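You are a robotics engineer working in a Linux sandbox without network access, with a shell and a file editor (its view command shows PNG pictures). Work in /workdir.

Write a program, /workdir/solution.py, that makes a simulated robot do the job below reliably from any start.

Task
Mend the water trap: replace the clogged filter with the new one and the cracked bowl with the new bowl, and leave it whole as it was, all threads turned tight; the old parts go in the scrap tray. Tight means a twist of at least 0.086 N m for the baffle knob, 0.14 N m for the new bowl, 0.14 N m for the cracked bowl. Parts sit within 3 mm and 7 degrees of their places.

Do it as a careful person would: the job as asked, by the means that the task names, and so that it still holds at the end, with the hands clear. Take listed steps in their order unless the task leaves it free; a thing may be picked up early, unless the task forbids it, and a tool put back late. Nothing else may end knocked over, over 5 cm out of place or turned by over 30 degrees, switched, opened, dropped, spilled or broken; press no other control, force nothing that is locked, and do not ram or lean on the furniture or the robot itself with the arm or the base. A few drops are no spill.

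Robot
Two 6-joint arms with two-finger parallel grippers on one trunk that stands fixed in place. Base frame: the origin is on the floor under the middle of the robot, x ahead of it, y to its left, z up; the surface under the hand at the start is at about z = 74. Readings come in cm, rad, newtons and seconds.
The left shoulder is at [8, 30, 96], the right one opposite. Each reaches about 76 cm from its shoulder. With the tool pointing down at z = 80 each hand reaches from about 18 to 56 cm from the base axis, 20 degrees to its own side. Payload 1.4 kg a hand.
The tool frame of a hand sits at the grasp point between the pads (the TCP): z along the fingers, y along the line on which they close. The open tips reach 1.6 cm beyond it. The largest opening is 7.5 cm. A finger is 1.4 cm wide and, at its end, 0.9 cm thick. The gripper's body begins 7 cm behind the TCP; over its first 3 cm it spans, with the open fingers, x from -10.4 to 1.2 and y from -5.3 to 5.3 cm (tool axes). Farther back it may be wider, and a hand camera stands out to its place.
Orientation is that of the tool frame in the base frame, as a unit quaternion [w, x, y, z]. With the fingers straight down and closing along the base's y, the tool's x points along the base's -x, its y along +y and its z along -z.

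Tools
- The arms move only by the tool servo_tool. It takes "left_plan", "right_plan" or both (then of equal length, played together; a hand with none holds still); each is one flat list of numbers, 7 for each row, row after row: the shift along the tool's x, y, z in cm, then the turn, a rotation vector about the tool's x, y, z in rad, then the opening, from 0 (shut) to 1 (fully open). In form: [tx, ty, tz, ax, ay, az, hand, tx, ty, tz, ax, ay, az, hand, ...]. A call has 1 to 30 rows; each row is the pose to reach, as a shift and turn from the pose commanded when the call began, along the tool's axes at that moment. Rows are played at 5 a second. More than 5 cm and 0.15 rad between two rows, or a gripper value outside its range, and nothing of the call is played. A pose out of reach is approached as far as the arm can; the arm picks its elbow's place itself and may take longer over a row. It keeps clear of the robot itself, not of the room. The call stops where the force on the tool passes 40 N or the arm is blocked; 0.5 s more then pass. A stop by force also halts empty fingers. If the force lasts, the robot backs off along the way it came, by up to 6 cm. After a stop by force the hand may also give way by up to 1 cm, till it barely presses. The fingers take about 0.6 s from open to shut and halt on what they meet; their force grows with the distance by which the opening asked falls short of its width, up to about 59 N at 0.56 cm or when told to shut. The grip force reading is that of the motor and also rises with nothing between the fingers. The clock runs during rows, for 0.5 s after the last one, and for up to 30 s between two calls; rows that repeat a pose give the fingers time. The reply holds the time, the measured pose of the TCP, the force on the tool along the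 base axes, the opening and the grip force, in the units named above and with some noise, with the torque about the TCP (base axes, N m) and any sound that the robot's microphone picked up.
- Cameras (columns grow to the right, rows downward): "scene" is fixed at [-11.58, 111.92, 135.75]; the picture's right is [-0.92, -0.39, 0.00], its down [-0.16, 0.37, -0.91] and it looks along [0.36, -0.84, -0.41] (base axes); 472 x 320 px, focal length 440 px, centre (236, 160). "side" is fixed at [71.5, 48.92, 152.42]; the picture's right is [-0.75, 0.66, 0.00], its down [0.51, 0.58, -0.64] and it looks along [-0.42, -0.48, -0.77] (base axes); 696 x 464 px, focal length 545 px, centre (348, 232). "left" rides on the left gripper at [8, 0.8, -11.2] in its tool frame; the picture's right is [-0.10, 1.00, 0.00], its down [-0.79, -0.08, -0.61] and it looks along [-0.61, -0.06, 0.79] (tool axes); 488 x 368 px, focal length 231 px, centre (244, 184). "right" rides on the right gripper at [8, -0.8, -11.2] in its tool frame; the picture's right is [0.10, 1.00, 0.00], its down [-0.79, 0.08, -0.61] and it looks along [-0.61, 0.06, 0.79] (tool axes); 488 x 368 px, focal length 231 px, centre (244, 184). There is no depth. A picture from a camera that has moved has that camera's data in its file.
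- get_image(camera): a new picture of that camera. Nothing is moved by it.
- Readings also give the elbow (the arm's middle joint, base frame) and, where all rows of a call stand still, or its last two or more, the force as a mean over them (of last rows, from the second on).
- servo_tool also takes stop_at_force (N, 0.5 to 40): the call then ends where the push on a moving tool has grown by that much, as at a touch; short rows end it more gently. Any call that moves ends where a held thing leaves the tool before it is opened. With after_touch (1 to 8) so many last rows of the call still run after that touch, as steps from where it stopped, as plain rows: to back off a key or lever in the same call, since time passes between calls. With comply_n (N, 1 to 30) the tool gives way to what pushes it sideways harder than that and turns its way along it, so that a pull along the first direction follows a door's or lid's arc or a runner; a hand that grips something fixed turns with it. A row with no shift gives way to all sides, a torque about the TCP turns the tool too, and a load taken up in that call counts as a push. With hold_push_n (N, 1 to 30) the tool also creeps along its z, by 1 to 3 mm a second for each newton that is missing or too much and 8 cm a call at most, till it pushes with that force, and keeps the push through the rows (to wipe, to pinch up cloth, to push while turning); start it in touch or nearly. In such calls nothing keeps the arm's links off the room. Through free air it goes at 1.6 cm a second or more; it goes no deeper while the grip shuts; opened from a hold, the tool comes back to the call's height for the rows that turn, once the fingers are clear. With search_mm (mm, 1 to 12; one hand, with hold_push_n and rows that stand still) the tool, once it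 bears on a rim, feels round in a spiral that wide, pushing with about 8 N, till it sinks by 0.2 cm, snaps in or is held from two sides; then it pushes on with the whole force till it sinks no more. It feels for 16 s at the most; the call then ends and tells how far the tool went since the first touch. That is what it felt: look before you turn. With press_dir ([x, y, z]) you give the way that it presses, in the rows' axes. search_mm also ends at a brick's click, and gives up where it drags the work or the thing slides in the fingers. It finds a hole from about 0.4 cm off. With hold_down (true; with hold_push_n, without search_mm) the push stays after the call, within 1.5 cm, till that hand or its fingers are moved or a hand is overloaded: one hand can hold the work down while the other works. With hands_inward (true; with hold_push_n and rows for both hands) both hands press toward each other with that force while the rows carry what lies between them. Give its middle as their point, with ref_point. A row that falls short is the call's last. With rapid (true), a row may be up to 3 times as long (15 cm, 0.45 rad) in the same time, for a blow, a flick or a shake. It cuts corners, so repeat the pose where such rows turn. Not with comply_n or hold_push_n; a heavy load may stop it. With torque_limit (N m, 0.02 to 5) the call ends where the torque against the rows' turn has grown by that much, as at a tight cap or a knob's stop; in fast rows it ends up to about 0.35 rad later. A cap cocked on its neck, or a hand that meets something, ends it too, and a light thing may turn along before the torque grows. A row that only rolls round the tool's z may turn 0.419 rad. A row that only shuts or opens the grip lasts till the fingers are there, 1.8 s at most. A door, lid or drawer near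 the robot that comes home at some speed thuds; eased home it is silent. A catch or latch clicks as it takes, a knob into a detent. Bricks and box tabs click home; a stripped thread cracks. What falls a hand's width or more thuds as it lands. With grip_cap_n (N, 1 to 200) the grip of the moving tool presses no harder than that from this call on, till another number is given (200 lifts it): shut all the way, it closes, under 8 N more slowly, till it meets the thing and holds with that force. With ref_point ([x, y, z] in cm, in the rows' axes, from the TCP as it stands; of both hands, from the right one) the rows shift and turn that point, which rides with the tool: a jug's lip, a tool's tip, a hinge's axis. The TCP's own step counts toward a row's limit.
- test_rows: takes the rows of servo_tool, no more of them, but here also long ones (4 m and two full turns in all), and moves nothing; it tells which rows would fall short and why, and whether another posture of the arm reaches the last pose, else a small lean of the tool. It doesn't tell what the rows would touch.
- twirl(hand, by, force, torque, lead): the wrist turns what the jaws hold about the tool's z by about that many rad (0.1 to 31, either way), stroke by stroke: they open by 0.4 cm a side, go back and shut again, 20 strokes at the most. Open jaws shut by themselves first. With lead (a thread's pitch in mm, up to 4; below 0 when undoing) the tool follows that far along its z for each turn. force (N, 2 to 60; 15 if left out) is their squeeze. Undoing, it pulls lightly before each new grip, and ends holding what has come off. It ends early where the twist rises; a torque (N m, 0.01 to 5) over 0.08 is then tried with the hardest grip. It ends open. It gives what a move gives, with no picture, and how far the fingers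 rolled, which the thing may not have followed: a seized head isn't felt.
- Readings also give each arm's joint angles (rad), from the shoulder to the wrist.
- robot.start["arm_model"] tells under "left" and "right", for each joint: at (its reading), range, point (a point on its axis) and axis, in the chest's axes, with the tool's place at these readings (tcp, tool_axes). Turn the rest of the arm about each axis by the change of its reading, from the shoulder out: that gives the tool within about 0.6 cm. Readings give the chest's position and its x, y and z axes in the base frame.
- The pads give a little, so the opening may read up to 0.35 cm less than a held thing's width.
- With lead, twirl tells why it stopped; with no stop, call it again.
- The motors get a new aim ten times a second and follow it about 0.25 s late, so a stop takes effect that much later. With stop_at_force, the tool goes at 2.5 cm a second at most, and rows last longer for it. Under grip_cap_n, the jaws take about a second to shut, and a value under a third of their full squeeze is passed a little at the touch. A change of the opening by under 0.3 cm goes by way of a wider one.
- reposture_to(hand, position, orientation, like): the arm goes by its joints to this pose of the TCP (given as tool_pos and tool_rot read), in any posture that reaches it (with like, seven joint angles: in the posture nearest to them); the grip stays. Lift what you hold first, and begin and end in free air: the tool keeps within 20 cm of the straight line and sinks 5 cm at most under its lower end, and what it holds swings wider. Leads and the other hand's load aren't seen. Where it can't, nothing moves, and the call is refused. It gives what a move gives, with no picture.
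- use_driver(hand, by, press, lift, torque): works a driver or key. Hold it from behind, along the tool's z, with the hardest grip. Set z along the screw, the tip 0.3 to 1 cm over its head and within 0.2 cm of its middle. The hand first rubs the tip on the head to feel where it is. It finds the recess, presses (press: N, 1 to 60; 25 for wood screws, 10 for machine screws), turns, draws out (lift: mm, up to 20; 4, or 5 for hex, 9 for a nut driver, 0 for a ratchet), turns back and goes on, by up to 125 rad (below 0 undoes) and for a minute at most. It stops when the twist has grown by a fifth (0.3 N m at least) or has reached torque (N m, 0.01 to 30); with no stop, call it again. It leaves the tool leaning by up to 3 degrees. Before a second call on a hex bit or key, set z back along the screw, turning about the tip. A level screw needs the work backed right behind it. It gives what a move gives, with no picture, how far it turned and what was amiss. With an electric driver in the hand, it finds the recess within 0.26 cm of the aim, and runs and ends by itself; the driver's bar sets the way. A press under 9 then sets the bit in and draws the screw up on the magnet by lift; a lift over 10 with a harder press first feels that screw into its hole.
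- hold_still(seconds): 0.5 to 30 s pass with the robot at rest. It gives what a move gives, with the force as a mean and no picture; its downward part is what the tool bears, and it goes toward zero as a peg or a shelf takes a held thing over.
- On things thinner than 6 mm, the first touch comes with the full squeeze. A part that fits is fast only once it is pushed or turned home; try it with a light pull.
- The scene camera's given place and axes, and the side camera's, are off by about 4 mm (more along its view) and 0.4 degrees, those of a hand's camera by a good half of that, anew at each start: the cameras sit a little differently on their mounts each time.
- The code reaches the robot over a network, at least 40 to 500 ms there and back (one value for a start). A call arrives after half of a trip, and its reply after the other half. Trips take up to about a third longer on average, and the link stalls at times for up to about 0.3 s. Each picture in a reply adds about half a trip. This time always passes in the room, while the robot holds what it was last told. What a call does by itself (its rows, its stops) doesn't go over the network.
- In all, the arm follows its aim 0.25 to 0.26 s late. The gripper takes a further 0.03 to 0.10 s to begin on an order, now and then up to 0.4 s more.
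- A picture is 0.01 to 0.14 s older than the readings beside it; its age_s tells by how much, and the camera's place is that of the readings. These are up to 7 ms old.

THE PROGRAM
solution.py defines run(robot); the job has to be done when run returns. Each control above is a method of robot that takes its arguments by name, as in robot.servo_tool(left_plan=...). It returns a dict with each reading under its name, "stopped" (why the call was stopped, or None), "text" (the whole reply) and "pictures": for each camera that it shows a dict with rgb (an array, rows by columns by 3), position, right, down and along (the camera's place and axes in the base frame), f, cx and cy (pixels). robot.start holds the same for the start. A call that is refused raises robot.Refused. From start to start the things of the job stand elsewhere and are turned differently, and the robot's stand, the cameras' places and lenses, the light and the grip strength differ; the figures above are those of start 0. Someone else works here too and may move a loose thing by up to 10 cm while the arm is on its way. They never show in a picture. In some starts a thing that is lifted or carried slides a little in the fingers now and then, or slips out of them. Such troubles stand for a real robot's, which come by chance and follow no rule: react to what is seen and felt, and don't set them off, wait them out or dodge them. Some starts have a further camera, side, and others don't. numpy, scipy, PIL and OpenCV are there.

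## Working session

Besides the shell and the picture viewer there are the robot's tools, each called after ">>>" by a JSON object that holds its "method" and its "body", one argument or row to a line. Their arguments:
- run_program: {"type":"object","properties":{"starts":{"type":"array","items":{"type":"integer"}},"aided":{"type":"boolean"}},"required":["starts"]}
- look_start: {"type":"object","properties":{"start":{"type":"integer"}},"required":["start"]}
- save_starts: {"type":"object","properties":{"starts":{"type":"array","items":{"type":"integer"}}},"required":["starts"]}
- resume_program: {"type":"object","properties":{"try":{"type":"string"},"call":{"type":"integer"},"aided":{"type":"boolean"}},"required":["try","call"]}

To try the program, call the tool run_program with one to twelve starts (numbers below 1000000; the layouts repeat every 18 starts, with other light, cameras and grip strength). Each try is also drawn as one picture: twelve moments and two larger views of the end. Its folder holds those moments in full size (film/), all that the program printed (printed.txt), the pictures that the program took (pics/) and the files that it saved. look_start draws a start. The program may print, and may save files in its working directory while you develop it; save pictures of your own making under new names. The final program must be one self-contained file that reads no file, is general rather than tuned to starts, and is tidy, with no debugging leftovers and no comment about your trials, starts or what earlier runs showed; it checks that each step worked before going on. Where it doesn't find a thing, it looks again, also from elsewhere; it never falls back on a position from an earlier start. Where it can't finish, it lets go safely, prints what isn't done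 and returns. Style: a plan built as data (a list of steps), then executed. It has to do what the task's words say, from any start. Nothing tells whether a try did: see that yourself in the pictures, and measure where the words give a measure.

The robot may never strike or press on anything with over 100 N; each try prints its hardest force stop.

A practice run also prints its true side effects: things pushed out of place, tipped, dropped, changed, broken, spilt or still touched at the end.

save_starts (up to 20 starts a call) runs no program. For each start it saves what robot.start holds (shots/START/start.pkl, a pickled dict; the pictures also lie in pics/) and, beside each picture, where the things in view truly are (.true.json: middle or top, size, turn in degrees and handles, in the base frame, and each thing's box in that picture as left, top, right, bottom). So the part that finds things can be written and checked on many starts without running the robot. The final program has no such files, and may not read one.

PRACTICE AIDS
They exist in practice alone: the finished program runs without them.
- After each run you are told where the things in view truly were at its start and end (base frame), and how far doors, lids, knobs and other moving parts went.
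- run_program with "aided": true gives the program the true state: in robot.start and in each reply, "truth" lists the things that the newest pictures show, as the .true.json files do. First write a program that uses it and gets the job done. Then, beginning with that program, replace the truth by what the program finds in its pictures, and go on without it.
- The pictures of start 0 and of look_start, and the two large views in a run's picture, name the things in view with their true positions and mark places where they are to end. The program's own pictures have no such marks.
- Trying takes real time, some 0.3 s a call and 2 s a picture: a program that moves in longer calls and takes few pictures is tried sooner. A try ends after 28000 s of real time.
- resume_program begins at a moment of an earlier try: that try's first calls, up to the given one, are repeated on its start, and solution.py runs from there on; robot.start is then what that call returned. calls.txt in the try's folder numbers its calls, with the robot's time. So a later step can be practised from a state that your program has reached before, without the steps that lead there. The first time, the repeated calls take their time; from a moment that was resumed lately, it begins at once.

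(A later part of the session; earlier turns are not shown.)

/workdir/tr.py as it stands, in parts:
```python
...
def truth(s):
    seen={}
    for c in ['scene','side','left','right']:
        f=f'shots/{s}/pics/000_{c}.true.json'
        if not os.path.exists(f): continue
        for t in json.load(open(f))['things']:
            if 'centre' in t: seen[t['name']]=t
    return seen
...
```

```bash
cd /workdir && cat src/40_things.py src/60_job.py
```

```text
# ---------------------------------------------------------------- the things on the bench

@dataclass
class Kind:
    """Measures of a round part. Heights count from its foot; seat and loose are heights on the trap."""
    rings: tuple
    width: float
    pinch: float
    rise: float
    seat: float
    loose: float
    entry: float
    pitch: float = 0.0
    tight: float = 0.0

    @property
    def radius(self):
        return max(radius for _, radius in self.rings)

    @property
    def height(self):
        return self.rings[-1][0]


STUD_TOP = 7.5
BOWL = Kind(((0.0, 2.2), (1.0, 2.2), (1.0, 2.03), (5.0, 2.03), (5.7, 1.6), (6.2, 0.33), (7.2, 0.33)),
            width=4.05, pinch=2.9, rise=6.0, seat=3.0, loose=3.4, entry=4.2, pitch=0.2, tight=0.14)
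KNOB = Kind(((0.0, 1.3), (1.4, 1.3)),
            width=2.55, pinch=1.0, rise=4.0, seat=6.6, loose=7.2, entry=STUD_TOP, pitch=0.1, tight=0.086)
FILTER = Kind(((0.0, 0.95), (2.4, 0.95)),
              width=1.85, pinch=1.4, rise=4.5, seat=4.2, loose=4.2, entry=STUD_TOP)
HEAD_RINGS = ((0.0, 4.0), (2.6, 4.0), (3.0, 2.8), (3.0, 1.8), (4.2, 1.3), (4.2, 0.3), (STUD_TOP, 0.3))
NEST_HALF = np.array([3.4, 3.4, 1.1])
TRAY_HALF = np.array([7.5, 5.5, 2.5])
TRAY_FLOOR = 0.4
LEAFLET_FOOT, LEAFLET_SLOPE = 18.0, 0.55


@dataclass
class Part:
    name: str
    kind: Kind
    colour: str
    pose: Pose = None

    @property
    def middle(self):
        return self.pose.place(EZ * self.kind.height / 2)

    @property
    def upright(self):
        return self.pose.axis[2] > 0.95


def outside(d):
    """Signed distance from a box, given the distances from its faces along each axis."""
    return np.linalg.norm(np.maximum(d, 0.0), axis=-1) + np.minimum(d.max(-1), 0.0)


def ring_distance(points, pose, rings):
    y = pose.local(points)
    r, h = np.hypot(y[..., 0], y[..., 1]), y[..., 2]
    return np.min([outside(np.stack([r - max(r0, r1), np.maximum(h0 - h, h - h1)], -1))
                   for (h0, r0), (h1, r1) in zip(rings, rings[1:]) if h1 > h0], 0)


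def ring_points(rings, count=12):
    angles = np.arange(count) * 2 * np.pi / count
    return np.array([[r * np.cos(a), r * np.sin(a), h] for h, r in rings for a in angles])


class Bench:
    """What is known of the things in the world, and how far points are from them."""

    def __init__(self):
        self.trap = self.tray = None
        self.parts = {part.name: part for part in (
            Part("cracked bowl", BOWL, "amber"), Part("baffle knob", KNOB, "blue"),
            Part("clogged filter", FILTER, "brown"), Part("new filter", FILTER, "white"),
            Part("new bowl", BOWL, "clear"))}

    def in_tray(self, point, margin=0.0):
        return self.tray is not None and bool(np.all(np.abs(self.tray.local(point)[:2]) < TRAY_HALF[:2] - margin))

    def on_trap(self, part):
        return part.pose is not None and norm((part.pose.p - self.trap)[:2]) < 0.8 and part.pose.p[2] > 2.0

    def level(self, point):
        """The height of what a thing at this place would stand on."""
        if self.in_tray(point):
            return self.tray.p[2] + TRAY_FLOOR
        return 0.0 if np.all(np.abs(point[:2]) < BOARD_HALF) else TABLE_Z

    def floor_gap(self, points):
        gaps = [points[..., 2] - TABLE_Z, outside(np.abs(points + EZ) - np.r_[BOARD_HALF + 0.5, 1.0])]
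        if self.tray is not None:
            gaps.append(outside(np.abs(self.tray.local(points)) - np.r_[TRAY_HALF[:2], TRAY_FLOOR]))
        return np.min(gaps, 0)

    def gap(self, points, without=None):
        gaps = [LEAFLET_FOOT + LEAFLET_SLOPE * points[..., 2] - points[..., 0]]
        if self.trap is not None:
            gaps.append(outside(np.abs(points - self.trap) - NEST_HALF))
            gaps.append(ring_distance(points, along(self.trap), HEAD_RINGS))
        if self.tray is not None:
            d = np.abs(self.tray.local(points)) - TRAY_HALF
            gaps.append(outside(np.stack([np.abs(outside(d[..., :2]) + 0.2) - 0.2, d[..., 2]], -1)))
        gaps += [ring_distance(points, part.pose, part.kind.rings) for part in self.parts.values()
                 if part.pose is not None and part is not without]
        return np.min(gaps, 0)


# ---------------------------------------------------------------- grips

PINCH = np.array([-0.15, 0.0, 0.85])
SPINS = np.arange(24) * np.pi / 12
LEANS = np.array([0.0, 0.3, 0.55, 0.85, -0.3, -0.55, -0.8, np.pi / 2, -np.pi / 2])
# Slices through a finger from the tip back: z, how far it reaches along -x, and its thickness.
FINGER_SLICES = ((1.6, 0.7, 0.6), (1.25, 1.25, 0.7), (0.3, 2.2, 0.8), (-0.7, 3.2, 0.9), (-1.5, 3.9, 1.1),
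                 (-2.3, 4.8, 1.4), (-3.3, 6.2, 2.0), (-4.2, 7.8, 2.5), (-5.0, 10.2, 3.0))
FINGER_POINTS = np.array([[x, y, z] for z, back, thick in FINGER_SLICES for y in (0.0, thick / 2, thick)
                          for x in np.linspace(0.55, -back, int(back / 1.2) + 2)])
BODY_POINTS = np.array([*itertools.product(np.linspace(-10.8, 1.6, 7), np.linspace(-6.0, 6.0, 7), [-6.4]),
                        *itertools.product((-9.2, -7.5, -5.8), (-2.4, -0.8, 0.8, 2.4), [-4.0]),
                        *itertools.product((-11.0, -4.4, 2.0), (-6.5, 0.0, 6.5), (-10.5,)),
                        *itertools.product((-10.0, 1.0), (-4.0, 4.0), (-15.0, -20.0)),
                        *[[x, y, z] for x, z in ((5.8, -11.8), (10.0, -9.4), (11.5, -11.7)) for y in (-2.6, 0.0, 2.6)]])
SIGHT_RAYS = np.array([[u, v, 1.0] for u in (-0.9, -0.45, 0.0, 0.45, 0.9) for v in (-0.7, -0.45, -0.2)])


def hand_points(opening):
    finger = FINGER_POINTS + EY * opening / 2
    return np.vstack([finger, finger * [1, -1, 1], BODY_POINTS])


def grip(kind, spin, lean):
    """The tool in the frame of the part that it pinches."""
    R = hand_pose(np.zeros(3), spin, lean).R
    return Pose(EZ * kind.pinch - R @ PINCH, R)


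def ease_of(arm, bench, tools, opening, rise, without=None):
    """How well the hand can come down to each of these poses and go up again; -inf where it cannot."""
    merit = np.full(len(tools.p), -np.inf)
    k = np.nonzero((np.abs(tools.R[:, 2, 1]) < 0.15) & (tools.axis[:, 2] < -0.6))[0]
    k = k[bench.floor_gap(tools[k].place(hand_points(opening))).min(-1) > 0.12]
    if not len(k):
        return merit
    tools = tools[k]
    points = tools.place(hand_points(opening))
    gap = np.min([bench.gap(points + EZ * h, without).min(-1) for h in (0.0, rise / 2, rise)], 0)
    room = np.minimum(arm.room(tools), arm.room(tools.moved(EZ * rise)))
    camera = tools @ arm.mount
    rays = SIGHT_RAYS @ transposed(camera.R)
    ground = camera.p[:, None] + rays * camera.p[:, None, 2:] / np.maximum(-rays[..., 2:], 0.3)
    sight = (np.all(np.abs(ground[..., :2]) < BOARD_HALF - 1, -1) & (rays[..., 2] < -0.3)).mean(1)
    good = np.minimum(gap / 1.2, 1.0) + np.minimum(room / 0.2, 1.0) + np.minimum(2 * sight, 1.0)
    merit[k] = np.where((gap > 0.3) & (room > 0.03), good, -np.inf)
    return merit


def grasps(arm, bench, part, pose):
    """All grips on a part with this pose, and their merits by lean and spin."""
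    opening = part.kind.width + 2.2
    tools = pose @ batch([grip(part.kind, spin, lean) for lean in LEANS for spin in SPINS])
    low = bench.floor_gap(tools.place(hand_points(opening))).min(-1)
    tools = tools.moved(EZ * np.clip(0.2 - low, 0.0, 0.35)[:, None])
    return tools, ease_of(arm, bench, tools, opening, part.kind.rise, part).reshape(len(LEANS), -1)


def placings(arm, bench, part, site, inside):
    """The best tool pose that brings a part, held with this pose in the hand, to a site, and its merit."""
    kind = part.kind
    tips = (0.0, 0.25, -0.25) if site.axis[2] > 0.95 and site.p[2] < 1.0 else (0.0,)
    stands = batch([Pose(EZ * kind.radius * abs(np.sin(tip)), turn(EZ * spin) @ turn(EY * tip))
                    for tip in tips for spin in SPINS])
    tools = site @ stands @ inside.inverse()
    merit = ease_of(arm, bench, tools, kind.width + 1.6, kind.rise, part) - 8 * np.abs(np.repeat(tips, len(SPINS)))
    merit -= 0.1 * np.abs(wrap(np.arctan2(-tools.R[:, 0, 1], tools.R[:, 1, 1]) - arm.yaw))
    return tools[merit.argmax()], merit.max()


# ---------------------------------------------------------------- handling

PARKING = np.array([22.0, 42.0, 98.0])
SURVEY = (((40.0, 2.0, 90.0), 0.0), ((40.0, 8.0, 90.0), -0.9), ((31.0, 7.0, 93.0), 0.2),
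          ((43.0, 14.0, 91.0), 0.5), ((42.0, 28.0, 92.0), -0.6), ((29.0, 27.0, 95.0), 0.1))
CARRY_GRIP, TWIST_GRIP = 15.0, 20.0


@dataclass
class Hold:
    arm: Arm
    part: Part
    inside: Pose


class Hands:
    """Both arms at the bench: looking, travelling, picking up and setting down."""

    def __init__(self, robot):
        self.arms = [Arm(robot, name, (43.0, 0.0, 75.0)) for name in ("left", "right")]
        self.bench = Bench()
        self.views = []
        self.held = None
        for arm in self.arms:
            arm.mount = fit_mount(View(robot.start["pictures"][arm.name]), arm.side)[0]

    def look(self, arm):
        self.views = self.views[-11:] + [arm.look()]
        return self.views[-1]

    def travel(self, arm, goal, opening=None):
        """Takes one hand to a pose in free air, clear of all things, while the other waits at the side."""
        for other in self.arms:
            if other is not arm and not other.parked:
                self.park(other)
        self.swing_over(arm, goal, opening)
        arm.parked = False

    def park(self, arm):
        self.swing_over(arm, hand_pose(PARKING * [1, arm.side, 1] - arm.calibration.board, 0.0))
        arm.parked = True

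    def swing_over(self, arm, goal, opening=None):
        end = arm.joints_for(goal)
        if arm.chain.room(end) < 0:
            raise Trouble(f"the {arm.name} arm does not reach {np.round(goal.p, 1)}")
        points, load = hand_points(max(arm.width, opening or 0.0)), None
        if self.held and self.held.arm is arm:
            load = self.held.part
            points = np.vstack([points, self.held.inside.place(ring_points(load.kind.rings))])
        ways = []
        for lift in (0.0, 0.07, 0.15, 0.25, 0.4):
            path = arm.arch(end, lift)
            swept = batch([arm.calibration.predict(q, arm.way)[0] for q in path]).place(points)
            gap = np.minimum(self.bench.gap(swept, load), self.bench.floor_gap(swept)).min(-1)
            room = arm.chain.room(path)
            short = min(gap.min() - min(gap[0] - 0.15, gap[-1] - 0.15, 1.8), 25 * (room.min() - min(room[0], 0.02, room[-1])) + 0.1)
            ways.append((min(short, 0.0), path))
            if short >= 0:
                break
        short, path = max(ways, key=lambda way: way[0])
        LOG('travel', arm.name, goal.p, 'lift', len(ways), 'short %.2f' % short)  # DEV
        if short < -1.0:
            raise Trouble(f"the {arm.name} hand finds no clear way to {np.round(goal.p, 1)}")
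        if not arm.follow(path, opening=opening):
            raise Trouble(f"the {arm.name} arm was stopped on its way")

    def glide_to(self, arm, goal, speed=7.0, **options):
        if not arm.go(goal, speed=speed, **options):
            raise Trouble(f"the {arm.name} hand was stopped near {np.round(goal.p, 1)}")

    def survey(self, arm):
        """Looks over one side of the table, and ties the arm's world frame to the board."""
        views = []
        for place, yaw in SURVEY:
            goal = np.array(place) * [1, arm.side, 1] - arm.calibration.board
            self.travel(arm, hand_pose(goal, yaw * arm.side), FULL_OPENING)
            views.append(self.look(arm))
            fixed = [view for view in views if view.fixed]
            if fixed and len(views) in (3, len(SURVEY)):
                shift = board_offset(fixed, 1 if arm.anchored else 7)
                arm.calibration.board += shift
                arm.anchored = True
                for view in views:
                    view.pose, view.tool = view.pose.moved(-shift), view.tool.moved(-shift)
        if not arm.anchored:
            raise Trouble("the repair board was not found")
        return views

    def free_sites(self, part):
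        """Places on the board with room around them, the handiest for the trap first."""
        bench = self.bench
        arm = min(self.arms, key=lambda arm: norm((arm.shoulder - bench.trap)[:2]))
        points = np.array(list(itertools.product(np.arange(-10.0, 10.1), np.arange(-15.0, 15.1), [0.0])))
        gap = np.min([bench.gap(points + EZ * h, part) for h in (1.0, 2.2)], 0) - part.kind.radius
        reach = np.linalg.norm((points - arm.shoulder)[:, :2], axis=1)
        cost = (0.04 * np.linalg.norm(points - bench.trap, axis=1) + 0.1 * np.maximum(np.abs(reach - 34) - 4, 0)
                + 0.1 * np.maximum(20 + arm.shoulder[0] - points[:, 0], 0) + 0.4 * np.maximum(5.0 - gap, 0))
        sites = []
        for k in np.argsort(cost):
            if gap[k] > 2.0 and not bench.in_tray(points[k]) and all(norm(points[k] - s.p) > 5 for s, _ in sites):
                sites.append((along(points[k]), cost[k]))
        return sites[:5]

    def lying_sites(self, part):
        """Free places at which a lying part is turned so that a hand can stand it up."""
        sites = []
        for (site, cost), angle in itertools.product(self.free_sites(part)[:2], SPINS[::3]):
            pose = along(site.p + EZ * part.kind.radius - heading(angle) * part.kind.height / 2, heading(angle))
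            merit = max(grasps(arm, self.bench, part, pose)[1][LEANS == 0.85].max() for arm in self.arms)
            sites.append((pose, cost - merit))
        return sorted(sites, key=lambda site: site[1])[:4]

    def tray_sites(self, part):
        bench = self.bench
        half = TRAY_HALF[:2] - part.kind.radius - 1.4
        points = bench.tray.place([[x, y, TRAY_FLOOR] for x in np.linspace(-1, 1, 5) * half[0]
                                   for y in np.array([-0.5, 0.0, 0.5]) * half[1]])
        gap = bench.gap(points + EZ * 1.5, part) - part.kind.radius
        cost = -0.5 * np.minimum(gap, 2.5)
        if part.kind is BOWL:
            cost += 0.5 * np.abs(np.abs(bench.tray.local(points)[:, 0]) - half[0])
        return [(along(points[k]), cost[k]) for k in np.argsort(cost)[:5] if gap[k] > 0.6]

    def choose(self, part, sites, lean):
        """The arm, grip and site that serve best to move a part, or None."""
        best, choice = -np.inf, None
        for arm in sorted(self.arms, key=lambda arm: arm.parked):
            tools, merits = grasps(arm, self.bench, part, part.pose)
            merits = merits - np.abs(LEANS - lean)[:, None] - 0.7 * arm.parked
            turning = np.abs(wrap(np.arctan2(-tools.R[:, 0, 1], tools.R[:, 1, 1]) - arm.bearing(part.pose.p)))
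            merits = merits - 0.1 * turning.reshape(merits.shape)
            for row, (site, cost) in itertools.product(np.argsort(-merits.max(1)), sites):
                if merits[row].max() + 2.9 - cost > best:
                    tool = tools[row * len(SPINS) + merits[row].argmax()]
                    inside = self.squared(tool.inverse() @ part.pose)
                    total = merits[row].max() + placings(arm, self.bench, part, site, inside)[1] - cost
                    if total > best:
                        best, choice = total, (arm, tool, site)
        LOG('choose', part.name, '%.2f' % best, choice and (choice[0].name, choice[1].p, choice[1].axis, choice[2].p))  # DEV
        return choice

    @staticmethod
    def squared(inside):
        """The same pose of a round part in the hand, spun so that its y lies along the tool's."""
        return inside @ turned(EZ * np.arctan2(-inside.R[1, 0], inside.R[1, 1]))

    def pick(self, arm, part, tool):
        """Takes a part up. False where it turned out to lie elsewhere."""
        kind, planned = part.kind, part.pose
        self.travel(arm, tool.moved(EZ * kind.rise), kind.width + 2.2)
        self.locate(part, arm)
        if norm(part.pose.p - planned.p) > 1.0 or angle_between(part.pose.axis, planned.axis) > 0.25:
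            return False
        S = swing(planned.axis, part.pose.axis)
        tool = Pose(part.pose.p + S @ (tool.p - planned.p), S @ tool.R)
        self.glide_to(arm, tool.moved(EZ * kind.rise * 0.7))
        self.glide_to(arm, tool)
        arm.relax(rest=0)
        wanted = tool.local(part.pose.p)
        if not self.confirm(part, self.look(arm)) or norm(arm.pose.local(part.pose.p) - wanted) > 0.5:
            self.glide_to(arm, arm.pose.moved(EZ * kind.rise))
            return False
        arm.jaws(0.0, grip_cap_n=CARRY_GRIP)
        before = self.look(arm)
        LOG('   gripped', part.name, arm.width, arm.pose.local(part.pose.p) - wanted)  # DEV
        if abs(arm.width - kind.width) > 0.45:
            self.let_go(arm, kind)
            raise Trouble(f"the fingers missed the {part.name}")
        self.confirm(part, before, gripped=True)
        self.held = Hold(arm, part, self.squared(arm.pose.inverse() @ part.pose))
        if kind.pitch and self.bench.on_trap(part):
            self.try_lift(before)
        part.pose = None
        self.glide_to(arm, arm.pose.moved(EZ * (tool.p[2] + kind.rise - arm.pose.p[2])), speed=5.0)
        return True

    def try_lift(self, before):
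        """Lifts a part a little off its thread, and puts it back if the whole trap comes along."""
        arm, part = self.held.arm, self.held.part
        down = arm.pose
        self.glide_to(arm, down.moved(EZ * 0.8), speed=3.0)
        if self.head_follows(before, self.look(arm)):
            self.glide_to(arm, down, speed=3.0)
            self.let_go(arm, part.kind)
            raise Trouble(f"the {part.name} is still on its thread", 1)

    def let_go(self, arm, kind):
        arm.relax(rest=0)
        arm.jaws(kind.width + 1.6)
        self.held = None
        self.glide_to(arm, arm.pose.moved(EZ * kind.rise))

    def bring_over(self, site):
        """Carries the held part to just over a site, and gives the tool pose that sets it there."""
        arm, part = self.held.arm, self.held.part
        for _ in range(3):
            tool, merit = placings(arm, self.bench, part, site, self.held.inside)
            if not np.isfinite(merit):
                raise Trouble(f"there is no room to put the {part.name} down")
            self.travel(arm, tool.moved(EZ * part.kind.rise))
            if self.sits_still():
                return tool
        raise Trouble(f"the {part.name} keeps sliding in the fingers")

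    def set_down(self, site):
        arm, part = self.held.arm, self.held.part
        tool = self.bring_over(site)
        self.glide_to(arm, tool.moved(EZ * 0.03), speed=6.0)
        part.pose = site
        self.let_go(arm, part.kind)
        self.locate(part, arm)

    def fetch(self, part, sites, lean=0.0):
        """Picks a part up for one of the sites, by way of stops on the board where no one grip serves."""
        for _ in range(8):
            if part.pose is None:
                self.search(part)
            direct = self.choose(part, sites(part), lean)
            choice = direct or self.choose(part, self.free_sites(part), 0.0)
            if not choice and not part.upright:
                choice = self.choose(part, self.lying_sites(part), np.pi / 2)
            if not choice:
                raise Trouble(f"neither hand can take the {part.name} where it lies")
            arm, tool, site = choice
            if self.pick(arm, part, tool):
                if direct:
                    return site
                self.set_down(site)
        raise Trouble(f"the {part.name} could not be picked up")
```

```bash
cd /workdir && cat src/70_trap.py exp/stub.py exp/e12.py lib.py mont.py tr.py
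```

```text
# ---------------------------------------------------------------- work on the trap

class Fitter(Hands):
    """The steps of the repair."""

    def look_round(self):
        first, second = self.arms[::-1]
        views = self.survey(first)
        second.calibration.board = first.calibration.board.copy()
        views += self.survey(second)
        self.find_all(views)

    def stroke_range(self, part):
        """The arm, the lean and the widest range of yaws with which a part on the trap can be turned."""
        kind, best = part.kind, (0.5, None)
        for arm, lean in itertools.product(self.arms, (0.0, -0.1, -0.2)):
            yaws = arm.bearing(self.bench.trap) + np.arange(-2.2, 2.21, 0.05)
            tools = along(part.pose.p) @ batch([grip(kind, yaw, lean) for yaw in yaws])
            gap = self.bench.gap(tools.place(hand_points(kind.width + 1.8)), part).min(-1)
            runs, count = ndi.label((arm.room(tools) > 0.07) & (gap > 0.25))
            for run in range(1, count + 1):
                low, high = yaws[runs == run][[0, -1]]
                merit = high - low + 2 * lean - 0.3 * arm.parked - 0.02 * norm(arm.shoulder - tools.p[0]) + 1.0
                if merit > best[0]:
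                    best = (merit, (arm, lean, low, high))
        if best[1] is None:
            raise Trouble(f"neither hand has room to turn the {part.name}")
        LOG('strokes', best[1][0].name, best[1][1:])  # DEV
        return best[1]

    def straddle(self, part):
        """Brings the open fingers down round a part on the trap."""
        kind = part.kind
        arm, lean, low, high = self.stroke_range(part)
        yaws = np.linspace(low, high, 9)
        tools = along(part.pose.p) @ batch([grip(kind, yaw, lean) for yaw in yaws])
        k = (ease_of(arm, self.bench, tools, kind.width + 1.8, kind.rise, part) - 0.2 * np.abs(yaws - yaws[4])).argmax()
        self.travel(arm, tools[k].moved(EZ * kind.rise), kind.width + 1.8)
        self.locate(part, arm)
        if not self.bench.on_trap(part):
            raise Trouble(f"the {part.name} is not on the trap", 1)
        tool = along(at_height(self.bench.trap, part.pose.p[2])) @ grip(kind, yaws[k], lean)
        self.glide_to(arm, tool.moved(EZ * kind.rise * 0.7))
        self.glide_to(arm, tool)
        self.look(arm)
        return Twist(arm, part, at_height(self.bench.trap, part.pose.p[2]), lean, low, high, yaws[k])

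    def unscrew(self, name):
        part = self.bench.parts[name]
        kind = part.kind
        twist, turns = self.straddle(part), (kind.loose - kind.seat) / kind.pitch + 0.4
        while turns > 0:
            turns -= twist.stroke(+1) / (2 * np.pi)
            self.look(twist.arm)  # DEV
        self.glide_to(twist.arm, twist.leave().moved(EZ * kind.rise))
        part.pose = along(at_height(self.bench.trap, kind.loose))

    def scrap(self, name):
        part = self.bench.parts[name]
        self.set_down(self.fetch(part, self.tray_sites))
        if not self.bench.in_tray(part.middle, 0.5):
            raise Trouble(f"the {name} is not in the tray")

    def set_aside(self, name):
        self.set_down(self.fetch(self.bench.parts[name], self.free_sites))

    def mount(self, name):
        """Lowers a part over the stud till it rests on the trap."""
        part, bench = self.bench.parts[name], self.bench
        kind = part.kind
        self.fetch(part, lambda part: [(along(at_height(bench.trap, kind.loose)), 0.0)], 0.0 if kind is BOWL else 0.55)
        arm = self.held.arm
        tool = self.bring_over(along(at_height(bench.trap, kind.loose)))
        foot, entry = self.held.inside.p, at_height(bench.trap, kind.entry)
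        start = Pose(entry - 0.45 * arm.dip_way(foot)[0] - tool.R @ foot, tool.R)
        self.glide_to(arm, start.moved(EZ * 1.5))
        self.glide_to(arm, start, speed=5.0)
        arm.relax(rest=0)
        for _ in range(2):
            self.look(arm)
            for _ in range(6):
                at = arm.pose.place(foot)
                miss = entry - at - arm.dip_way(foot)[0] * (at[2] - entry[2])
                LOG('     miss', miss[:2], 'above %.2f' % (at[2] - entry[2]))  # DEV
                if norm(miss) < 0.05:
                    break
                arm.trim(miss, foot)
        depth = min(0.5, kind.entry - kind.loose + 0.1)
        arm.dip(arm.pose.place(foot)[2] - entry[2] + depth, foot)
        self.look(arm)
        LOG('     dipped', arm.pose.place(foot) - entry)  # DEV
        if kind.entry - kind.loose > depth:
            self.glide_to(arm, Pose(at_height(bench.trap, kind.loose + 0.1) - tool.R @ foot, tool.R), speed=3.0)
            self.look(arm)  # DEV
            LOG('     down', arm.pose.place(foot) - bench.trap)  # DEV
        part.pose = along(at_height(bench.trap, kind.loose))
        self.let_go(arm, kind)
        self.locate(part, arm)
        if not bench.on_trap(part) or part.pose.p[2] > kind.loose + 0.25:
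            raise Trouble(f"the {name} did not go onto the trap")


class Twist:
    """A hand that turns a threaded part stroke by stroke, following the thread up or down."""

    def __init__(self, arm, part, foot, lean, low, high, yaw):
        self.arm, self.kind, self.foot, self.lean = arm, part.kind, foot, lean
        self.low, self.high, self.yaw = low, high, yaw

    def tool(self, yaw, climb=0.0):
        return along(self.foot + EZ * climb) @ grip(self.kind, yaw, self.lean)

    def roll(self, yaw, pitch=0.0, **options):
        yaws = np.linspace(self.yaw, yaw, int(abs(yaw - self.yaw) / 0.1) + 2)[1:]
        climbs = pitch * (yaws - self.yaw) / (2 * np.pi)
        done = self.arm.glide([self.tool(*step) for step in zip(yaws, climbs)], **options)
        self.yaw += wrap(self.arm.yaw - yaw) + yaw - self.yaw
        self.foot = at_height(self.foot, np.clip(self.foot[2] + climbs[-1], self.kind.seat, self.kind.loose))
        return done

    def stroke(self, sense):
        start, end = (self.low, self.high)[::sense]
        self.roll(start)
        self.arm.jaws(0.0, grip_cap_n=TWIST_GRIP)
        self.roll(end, self.kind.pitch)
        LOG('   stroke w %.2f' % self.arm.width, self.tool(end).gap_to(self.arm.pose)[:3], 'lag %.0f' % (1000 * (self.arm.aim - self.arm.q)[5]), self.arm.reply[self.arm.name + '_ft_torque'])  # DEV
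        self.arm.jaws(self.kind.width + 1.8)
        return abs(self.yaw - start)

    def leave(self):
        yaws = np.linspace(self.low, self.high, 9)
        room = self.arm.room(batch([self.tool(yaw, self.kind.rise) for yaw in yaws]))
        self.roll(yaws[(np.minimum(room, 0.15) - 0.02 * np.abs(yaws - self.yaw)).argmax()])
        return self.tool(self.yaw)

def TRUE(job, name):
    robot = job.arms[0].robot
    B = robot.board
    for t in robot.truth or []:
        if t['name'] == name and 'centre' in t: robot.known[name] = t
    t = robot.known[name]
    return np.array(t['centre']) - B, t

class Stub(Fitter):
    def find_all(self, views):
        for n in ('new filter', 'new bowl', 'cracked bowl'): self.confirm(self.bench.parts[n], None)
        self.bench.trap = at_height(self.bench.parts['cracked bowl'].pose.p, 0)
        for n in ('baffle knob', 'clogged filter'): self.bench.parts[n].pose = along(at_height(self.bench.trap, self.bench.parts[n].kind.seat))
        c, t = TRUE(self, 'scrap tray'); self.bench.tray = Pose(at_height(c, 0), turn(EZ * np.radians(t['yaw'] + 90)))
    def confirm(self, part, view, gripped=False):
        c, t = TRUE(self, part.name); part.pose = along(c - EZ * part.kind.height / 2)
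        LOG('   TRUE', part.name, part.pose.p, t['tilt'], t['yaw']); return True
    def locate(self, part, arm): self.confirm(part, self.look(arm))
    def search(self, part): self.confirm(part, None)
    def head_follows(self, a, b): return False
    def sits_still(self):
        h = self.held; self.look(h.arm); c, t = TRUE(self, h.part.name)
        LOG('   held err', c - h.arm.pose.place(h.inside.place(EZ * h.part.kind.height / 2)), t['tilt'], h.arm.width)
        if h.arm.width < 0.5: self.held = None; raise Trouble('slipped')
        return True

STEPS = [('look_round',), ('unscrew', 'cracked bowl'), ('scrap', 'cracked bowl'), ('unscrew', 'baffle knob'), ('set_aside', 'baffle knob'),
         ('scrap', 'clogged filter'), ('mount', 'new filter'), ('mount', 'baffle knob')]

def run(robot):
    robot = Tap(robot)
    job, k = RESTORE(robot) or (Stub(robot), 0)
    for k in range(k, len(STEPS)):
        LOG('=====', k, STEPS[k]); STORE(robot, job, k)
        getattr(job, STEPS[k][0])(*STEPS[k][1:])
    STORE(robot, job, len(STEPS))

def screw(job, name, n, grips):
    part = job.bench.parts[name]; kind = part.kind
    tw = job.straddle(part); arm = tw.arm
    for k in range(n):
        tw.roll(tw.high); q0 = arm.q[5]
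        arm.jaws(0.0, grip_cap_n=grips(k))
        y0 = TRUE(job, name)[1]['yaw']
        for end in (tw.high - 0.3, (tw.high + tw.low) / 2, tw.low):
            tw.roll(end, kind.pitch)
            LOG('     w %.2f' % arm.width, tw.tool(end).gap_to(arm.pose)[:3], 'lag %.0f' % (1000 * (arm.aim - arm.q)[5]), arm.reply[arm.name + '_ft_torque'][2], arm.reply[arm.name + '_grasp_force'])
        job.look(arm); c, t = TRUE(job, name); LOG(k, 'TRUE', c, t['foot_top_z'], 'turned', (y0 - t['yaw']) % 360, 'of %.0f' % np.degrees(tw.high - tw.low), t['tilt'], TRUE(job, 'water trap head')[0])
        arm.jaws(kind.width + 1.8)
    job.glide_to(arm, tw.leave().moved(EZ * kind.rise))

def run(robot):
    robot = Tap(robot)
    job, k = RESTORE(robot)
    screw(job, 'baffle knob', 12, lambda k: 4)
    STORE(robot, job, 9)
    job.mount('new bowl')
    STORE(robot, job, 10)
    screw(job, 'new bowl', 6, lambda k: 4)
    STORE(robot, job, 11)
import sys,glob,pickle,numpy as np
exec(open('/workdir/src/05_dev.py').read())
for f in sorted(glob.glob('/workdir/src/[1-8]*.py')): exec(compile(open(f).read(),f,'exec'))
def loadall(p):
    out=[]
    with open(p,'rb') as f:
        while True:
            try: out.append(pickle.load(f))
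            except EOFError: return out
def view_of(d):
    v=View(dict(rgb=cv2.imdecode(d['jpg'],1),f=d['f'],cx=d['centre'][0],cy=d['centre'][1],position=d['pose'][0],right=d['pose'][1][:,0],down=d['pose'][1][:,1],along=d['pose'][1][:,2]))
    v.tool=Pose(*d['tool']); v.hide_gripper(Pose(*d['mount']),d['width']); v.fixed=d['fixed']; v.d=d
    return v
import sys, cv2, numpy as np
def mont(files, cols, out, scale=1.0, labels=None):
    ims=[cv2.imread(f) if isinstance(f,str) else f for f in files]
    ims=[cv2.resize(i,None,fx=scale,fy=scale,interpolation=cv2.INTER_CUBIC if scale>1 else cv2.INTER_AREA) if scale!=1 else i for i in ims]
    h=max(i.shape[0] for i in ims); w=max(i.shape[1] for i in ims)
    rows=(len(ims)+cols-1)//cols
    M=np.zeros((rows*h,cols*w,3),np.uint8)
    for k,i in enumerate(ims):
        r,c=divmod(k,cols); M[r*h:r*h+i.shape[0],c*w:c*w+i.shape[1]]=i
        lab=labels[k] if labels else (files[k][-28:] if isinstance(files[k],str) else str(k))
        cv2.putText(M,lab,(c*w+3,r*h+12),0,0.4,(0,255,255),1)
    cv2.imwrite(out,M)
if __name__=='__main__':
    mont(sys.argv[4:],int(sys.argv[2]),sys.argv[1],float(sys.argv[3]))
import json,os,pickle
def truth(s):
    seen={}
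    for c in ['scene','side','left','right']:
        f=f'shots/{s}/pics/000_{c}.true.json'
        if not os.path.exists(f): continue
        for t in json.load(open(f))['things']:
            if 'centre' in t: seen[t['name']]=t
    return seen
def start(s): return pickle.load(open(f'shots/{s}/start.pkl','rb'))
```

```bash
cd /workdir && ls runs/020_start8 runs/022_start8 && grep -v '^fix' runs/020_start8/printed.txt | head -150 | cut -c1-220
```

```text
runs/020_start8:
calls.pkl
calls.txt
film
film.png
pics
printed.txt
solution.py
state_0.pkl
state_1.pkl
state_2.pkl
state_3.pkl
state_4.pkl
state_5.pkl
state_6.pkl
state_7.pkl
state_8.pkl
views.pkl

runs/022_start8:
calls.pkl
calls.txt
film
film.png
pics
printed.txt
solution.py
state_9.pkl
views.pkl
===== 0 ('look_round',)
SAVED 0 at call 0 t=0 cpu 1
travel left [-21.  42.  23.] lift 1 short 0.00
travel right [-14.  -6.  19.] lift 1 short 0.00
travel right [-1. -9. 17.] lift 1 short 0.00
anchor [0.   9.93 0.  ] [2430.68 2455.47 2658.09]
travel right [ -1.   -36.92  17.  ] lift 1 short 0.00
travel right [-14.   -36.92  20.  ] lift 1 short 0.00
anchor [0. 0. 0.] [2447.65 2535.31 2712.63]
travel right [-21.   -51.92  23.  ] lift 1 short 0.00
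travel left [-14.    -3.93  19.  ] lift 1 short 0.00
travel left [-1.   -0.93 17.  ] lift 1 short 0.00
no fix left pw 0.71
anchor [-3.96  0.    0.  ] [2389.4  2597.32 2615.3 ]
travel left [ 2.96 17.07 17.  ] lift 1 short 0.00
travel left [-10.04  17.07  20.  ] lift 1 short 0.00
anchor [1.98 0.   0.  ] [2856.58 2861.08 3096.51]
   TRUE new filter [-0.3 14.4  0. ] 0 71.0
   TRUE new bowl [ 2.3  4.4 -0. ] 0 171.0
   TRUE cracked bowl [-5.   1.5  3. ] 0 -90.0
===== 1 ('unscrew', 'cracked bowl')
SAVED 1 at call 18 t=50 cpu 7
strokes left (0.0, np.float64(-2.6974598933745124), np.float64(1.452540106625473))
travel left [-5.12  1.59 12.75] lift 1 short 0.00
   TRUE cracked bowl [-5.   1.5  3. ] 0 -90.0
   stroke w 4.08 [-0.15 -0.   -0.14] lag 18 [-0.08, 0.02, -0.07]
   stroke w 4.10 [0.02 0.22 0.01] lag 28 [-0.01, -0.06, -0.11]
   stroke w 4.03 [-0.02  0.24 -0.03] lag 23 [0.09, 0.07, -0.08]
   stroke w 4.06 [ 0.01  0.27 -0.06] lag 16 [0.0, 0.03, -0.05]
===== 2 ('scrap', 'cracked bowl')
SAVED 2 at call 52 t=161 cpu 13
choose cracked bowl 6.46 ('left', array([-5.13,  1.58,  7.15]), array([ 0.,  0., -1.]), array([ -0.6 , -12.05,   0.4 ]))
travel left [-5.13  1.58 13.15] lift 1 short 0.00
   TRUE cracked bowl [-5.   1.5  3.4] 0 140.0
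   TRUE cracked bowl [-5.   1.5  3.4] 0 140.0
   gripped cracked bowl 4.12 [-0.03  0.05 -0.11]
   TRUE cracked bowl [-5.   1.4  3.4] 0 140.0
travel left [ -0.82 -12.12  10.04] lift 2 short 0.00
   held err [0.02 0.04 0.07] 0 4.12
   TRUE cracked bowl [ -0.6 -12.2   0.4] 0 -160.0
===== 3 ('unscrew', 'baffle knob')
SAVED 3 at call 70 t=196 cpu 17
strokes left (0.0, np.float64(-2.6603131602007615), np.float64(1.4896868397992236))
travel left [-5.13  1.58 12.45] lift 2 short 0.00
   TRUE baffle knob [-5.   1.5  6.6] 0 -90.0
   stroke w 2.53 [-0.06  0.17 -0.13] lag 15 [0.02, 0.07, -0.1]
   stroke w 2.52 [-0.02  0.17 -0.03] lag 22 [0.08, 0.09, -0.05]
   stroke w 2.52 [-0.04  0.15  0.02] lag 25 [0.06, 0.08, -0.11]
   stroke w 2.48 [-0.02  0.13 -0.07] lag 22 [0.05, -0.03, -0.06]
   stroke w 2.48 [-0.02  0.14 -0.09] lag 20 [0.04, -0.03, -0.07]
   stroke w 2.47 [-0.02  0.18 -0.03] lag 22 [0.02, 0.08, -0.05]
   stroke w 2.48 [-0.    0.17 -0.07] lag 25 [0.08, -0.02, -0.03]
   stroke w 2.47 [-0.04  0.14 -0.05] lag 16 [0.09, 0.1, -0.07]
   stroke w 2.47 [-0.02  0.12 -0.08] lag 27 [0.09, 0.02, -0.05]
   stroke w 2.46 [-0.02  0.14 -0.12] lag 18 [0.04, 0.03, -0.04]
===== 4 ('set_aside', 'baffle knob')
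SAVED 4 at call 146 t=455 cpu 31
choose baffle knob 5.34 ('left', array([-5.13,  1.58,  9.05]), array([ 0.,  0., -1.]), array([-7., 12.,  0.]))
travel left [-5.13  1.58 13.05] lift 1 short 0.00
   TRUE baffle knob [-4.9  1.5  7.2] 0 126.0
   TRUE baffle knob [-4.9  1.5  7.2] 0 126.0
   gripped baffle knob 2.53 [ 0.09  0.03 -0.13]
   TRUE baffle knob [-5.   1.5  7.2] 0 126.0
travel left [-7.18 12.36  5.99] lift 1 short 0.00
   held err [-0.06 -0.11  0.01] 14 2.53
   TRUE baffle knob [-7.  11.9  0. ] 0 96.0
===== 5 ('scrap', 'clogged filter')
SAVED 5 at call 164 t=488 cpu 35
choose clogged filter 6.83 ('left', array([-5.13,  1.58,  6.45]), array([ 0.,  0., -1.]), array([ -7.08, -14.57,   0.4 ]))
travel left [-5.13  1.58 10.95] lift 2 short 0.00
   TRUE clogged filter [-5.   1.5  4.2] 0 -89.0
   TRUE clogged filter [-5.   1.5  4.2] 0 -89.0
   gripped clogged filter 1.81 [ 0.07  0.01 -0.06]
   TRUE clogged filter [-5.   1.4  4.2] 0 -86.0
travel left [ -7.15 -14.44   7.09] lift 1 short 0.00
   held err [ 0.04  0.04 -0.01] 0 1.81
   TRUE clogged filter [ -6.9 -14.8   0.4] 0 -86.0
===== 6 ('mount', 'new filter')
SAVED 6 at call 180 t=520 cpu 38
choose new filter 5.17 ('left', array([-0.08, 14.62,  2.2 ]), array([-0.37, -0.37, -0.85]), array([-5. ,  1.5,  4.2]))
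travel left [-0.08 14.62  6.7 ] lift 3 short 0.00
   TRUE new filter [-0.3 14.4  0. ] 0 71.0
   TRUE new filter [-0.3 14.4  0. ] 0 71.0
   gripped new filter 1.8 [-0.09  0.05 -0.06]
   TRUE new filter [-0.2 14.4  0. ] 1 68.0
travel left [-4.91  1.61 10.9 ] lift 2 short 0.00
   held err [0.04 0.01 0.04] 1 1.8
     miss [0.11 0.02] above 0.37
     miss [0.06 0.  ] above 0.37
     miss [-0.05  0.03] above 0.34
     miss [-0.06  0.03] above 0.33
     miss [-0.07  0.03] above 0.33
     miss [-0.05  0.03] above 0.34
     miss [0.02 0.01] above 0.34
     dipped [-0.23  0.02 -0.51]
     down [-0.12 -0.1   6.57]
   TRUE new filter [-5.   1.4  4.2] 0 68.0
===== 7 ('mount', 'baffle knob')
SAVED 7 at call 210 t=570 cpu 43
choose baffle knob 5.92 ('left', array([-6.69, 11.98,  1.93]), array([-0.5 , -0.14, -0.85]), array([-5. ,  1.5,  7.2]))
travel left [-6.69 11.98  5.93] lift 2 short 0.00
   TRUE baffle knob [-7.  11.9  0. ] 0 96.0
   TRUE baffle knob [-7.  11.9  0. ] 0 96.0
   gripped baffle knob 2.5 [-0.35 -0.06 -0.13]
   TRUE baffle knob [-7.  11.9  0. ] 1 95.0
travel left [-5.05  1.51 13.21] lift 2 short 0.00
   held err [-0.05  0.01  0.03] 1 2.5
     miss [-0.05 -0.01] above 0.26
     miss [-0.05 -0.01] above 0.25
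     miss [-0.07 -0.02] above 0.27
     miss [ 0.05 -0.02] above 0.30
     miss [ 0.04 -0.03] above 0.31
     dipped [-0.09 -0.01 -0.07]
   TRUE baffle knob [-5.   1.5  7.2] 0 140.0
SAVED 8 at call 235 t=611 cpu 46
```

View /workdir/start0/pics/000_side.png

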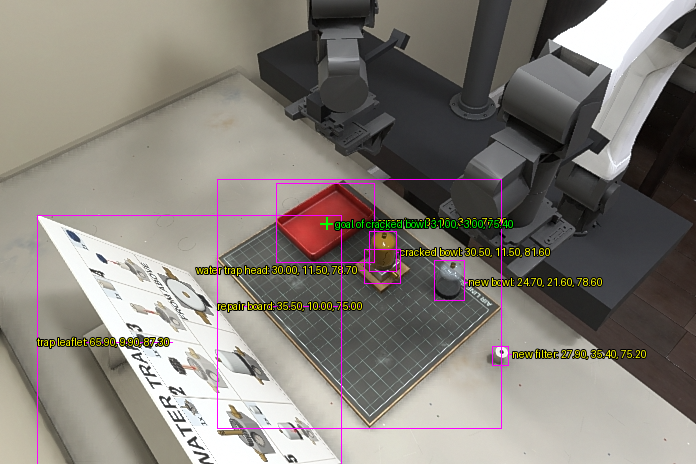

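```bash
cd /workdir && python3 -c "
from tr import *
for k,t in truth(0).items(): print(k,t)
"; cat exp/common.py | head -80
```

```text
new filter {'name': 'new filter', 'centre': [27.9, 35.4, 75.2], 'size': [1.9, 1.9, 2.4], 'yaw': -115.0, 'tilt': 0, 'foot_top_z': [74.0, 76.4], 'box': [463, 115, 488, 134]}
new bowl {'name': 'new bowl', 'centre': [24.7, 21.6, 78.6], 'size': [4.4, 4.3, 7.2], 'yaw': 123.0, 'tilt': 0, 'foot_top_z': [75.0, 82.2], 'box': [384, 67, 444, 115]}
cracked bowl {'name': 'cracked bowl', 'centre': [30.5, 11.5, 81.6], 'size': [4.4, 4.3, 7.2], 'yaw': -90.0, 'tilt': 0, 'foot_top_z': [78.0, 85.2], 'box': [303, 106, 347, 155]}
scrap tray {'name': 'scrap tray', 'centre': [31.0, -3.0, 76.2], 'size': [11.0, 15.0, 2.5], 'yaw': -90.0, 'tilt': 0, 'foot_top_z': [75.0, 77.5], 'box': [172, 33, 265, 157]}
water trap head {'name': 'water trap head', 'centre': [30.0, 11.5, 78.7], 'size': [7.6, 5.3, 7.5], 'yaw': -90.0, 'tilt': 0, 'foot_top_z': [75.0, 82.5], 'box': [291, 95, 345, 134]}
repair board {'name': 'repair board', 'centre': [35.5, 10.0, 75.0], 'size': [40.0, 30.0, 2.1], 'yaw': -90.0, 'tilt': 0, 'foot_top_z': [74.0, 76.1], 'box': [164, 0, 481, 219]}
trap leaflet {'name': 'trap leaflet', 'centre': [65.9, 9.9, 87.3], 'size': [42.0, 19.3, 26.5], 'yaw': -91.0, 'tilt': 0, 'foot_top_z': [74.0, 100.5], 'box': [130, 211, 364, 368]}

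import copyreg
def save(tag, robot, **state):
    arms = state['arms']
    keep = {h: (a.robot, a.view) for h, a in arms.items()}
    blob = {h: dict(x=a.calibration.x, P=a.calibration.P, board=a.calibration.board, mount=(a.mount.p, a.mount.R), way=a.way, aim=a.aim, grip=a.grip, q=a.q, width=a.width) for h, a in arms.items()}
    pickle.dump((blob, dict({k: v for k, v in state.items() if k != 'arms'}, n=robot.n), robot.first), open('state_%s.pkl' % tag, 'wb'))
    LOG('SAVED', tag, 'at call', robot.n)

def load(path, robot):
    blob, state, first = pickle.load(open(path, 'rb'))
    robot.first = first; robot.start = first; robot.n = state.get('n', 0)
    arms = {}
    for h, b in blob.items():
        a = Arm(robot, h, b['board']); a.calibration.x = b['x']; a.calibration.P = b['P']; a.mount = Pose(*b['mount'])
        a.way, a.aim, a.grip, a.q, a.width, a.anchored = b['way'], b['aim'], b['grip'], b['q'], b['width'], True
        arms[h] = a
    return arms, state

def things(robot, B):
    return {t['name']: dict(t, centre=np.array(t['centre']) - B) for t in robot.truth if 'centre' in t}

def show(robot, B, *names):
    for n, t in things(robot, B).items():
        if any(k in n for k in names): LOG('   TRUE', n, t['centre'], t['size'], 'yaw', t['yaw'], 'tilt', t['tilt'], np.array(t['foot_top_z']) - 75)

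def setup(robot, h):
    robot.first = {k: v for k, v in robot.start.items()}; pickle.dump({k: v for k, v in robot.start.items() if k != 'pictures'}, open('first.pkl', 'wb'))
    B = np.array([t for t in robot.start['truth'] if t['name'] == 'repair board'][0]['centre'])
    arms = {n: Arm(robot, n, B) for n in ('left', 'right')}
    for n, a in arms.items():
        a.mount, share = fit_mount(View(robot.start['pictures'][n]), a.side)
    o = arms['right' if h == 'left' else 'left']
    o.go(hand_pose(np.array([22, 42 * o.side, 98]) - B, 0))
    a = arms[h]
    for p, yaw in (((-3, 6 * a.side, 16), -0.3 * a.side), ((-2, 2 * a.side, 14), -1.2 * a.side), ((-4, 2 * a.side, 13), 0.3 * a.side)):
        a.go(hand_pose(p, yaw)); v = a.look()
        sh = np.array([np.r_[k * GRID_PITCH, 0] for k in itertools.product(range(-3, 4), repeat=2)])
        sc = rim_contrast(v, v.pose, sh); LOG('anchor', sh[sc.argmax()], np.sort(sc)[-3:])
    a.anchored = True
    return arms, B

def rep(a, goal, tag=''):
    g = goal.gap_to(a.pose); r = a.reply
    LOG('  ', tag, 'at', a.pose.p, 'err', g[:3], np.degrees(g[3:]), 'w', a.width, 'F', r[a.name + '_ft_force'], r[a.name + '_ft_torque'], 'g', r[a.name + '_grasp_force'])

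def roll_range(a, p, margin=0.08):
    b = a.bearing(p)
    ok = [y for y in np.arange(-2.4, 2.41, 0.05) if a.room(hand_pose(p, b + y)) > margin]
    return b + min(ok), b + max(ok)

def arc(a, p, y0, y1, pitch=0.0, speed=13.0, **k):
    n = int(abs(y1 - y0) / 0.1) + 1
    goals = [hand_pose(p + EZ * pitch * (y - y0) / (2 * np.pi), y) for y in np.linspace(y0, y1, n + 1)[1:]]
    ok = a.glide(goals, speed=speed, **k)
    return goals[-1]

def best_yaw(a, ps, near):
    b = a.bearing(ps[0])
    ys = b + np.arange(-2.0, 2.01, 0.1)
    sc = [min(min(a.room(hand_pose(p, y)) for p in ps), 0.2) - 0.03 * abs(y - near) for y in ys]
    return ys[int(np.argmax(sc))]

def reach(a, g, tag=''):
    a.go(g, speed=7); a.relax(rest=0); a.look(); rep(a, g, tag)

def aim_at(a, point, target, within=0.05):
    for k in range(6):
        p = a.pose.place(point); miss = target - (p + a.dip_way(point)[0] * (p[2] - target[2]))
        LOG('     miss', miss[:2], 'above %.2f' % (p[2] - target[2]))
        if norm(miss) < within: return True
        a.trim(miss, point)
```

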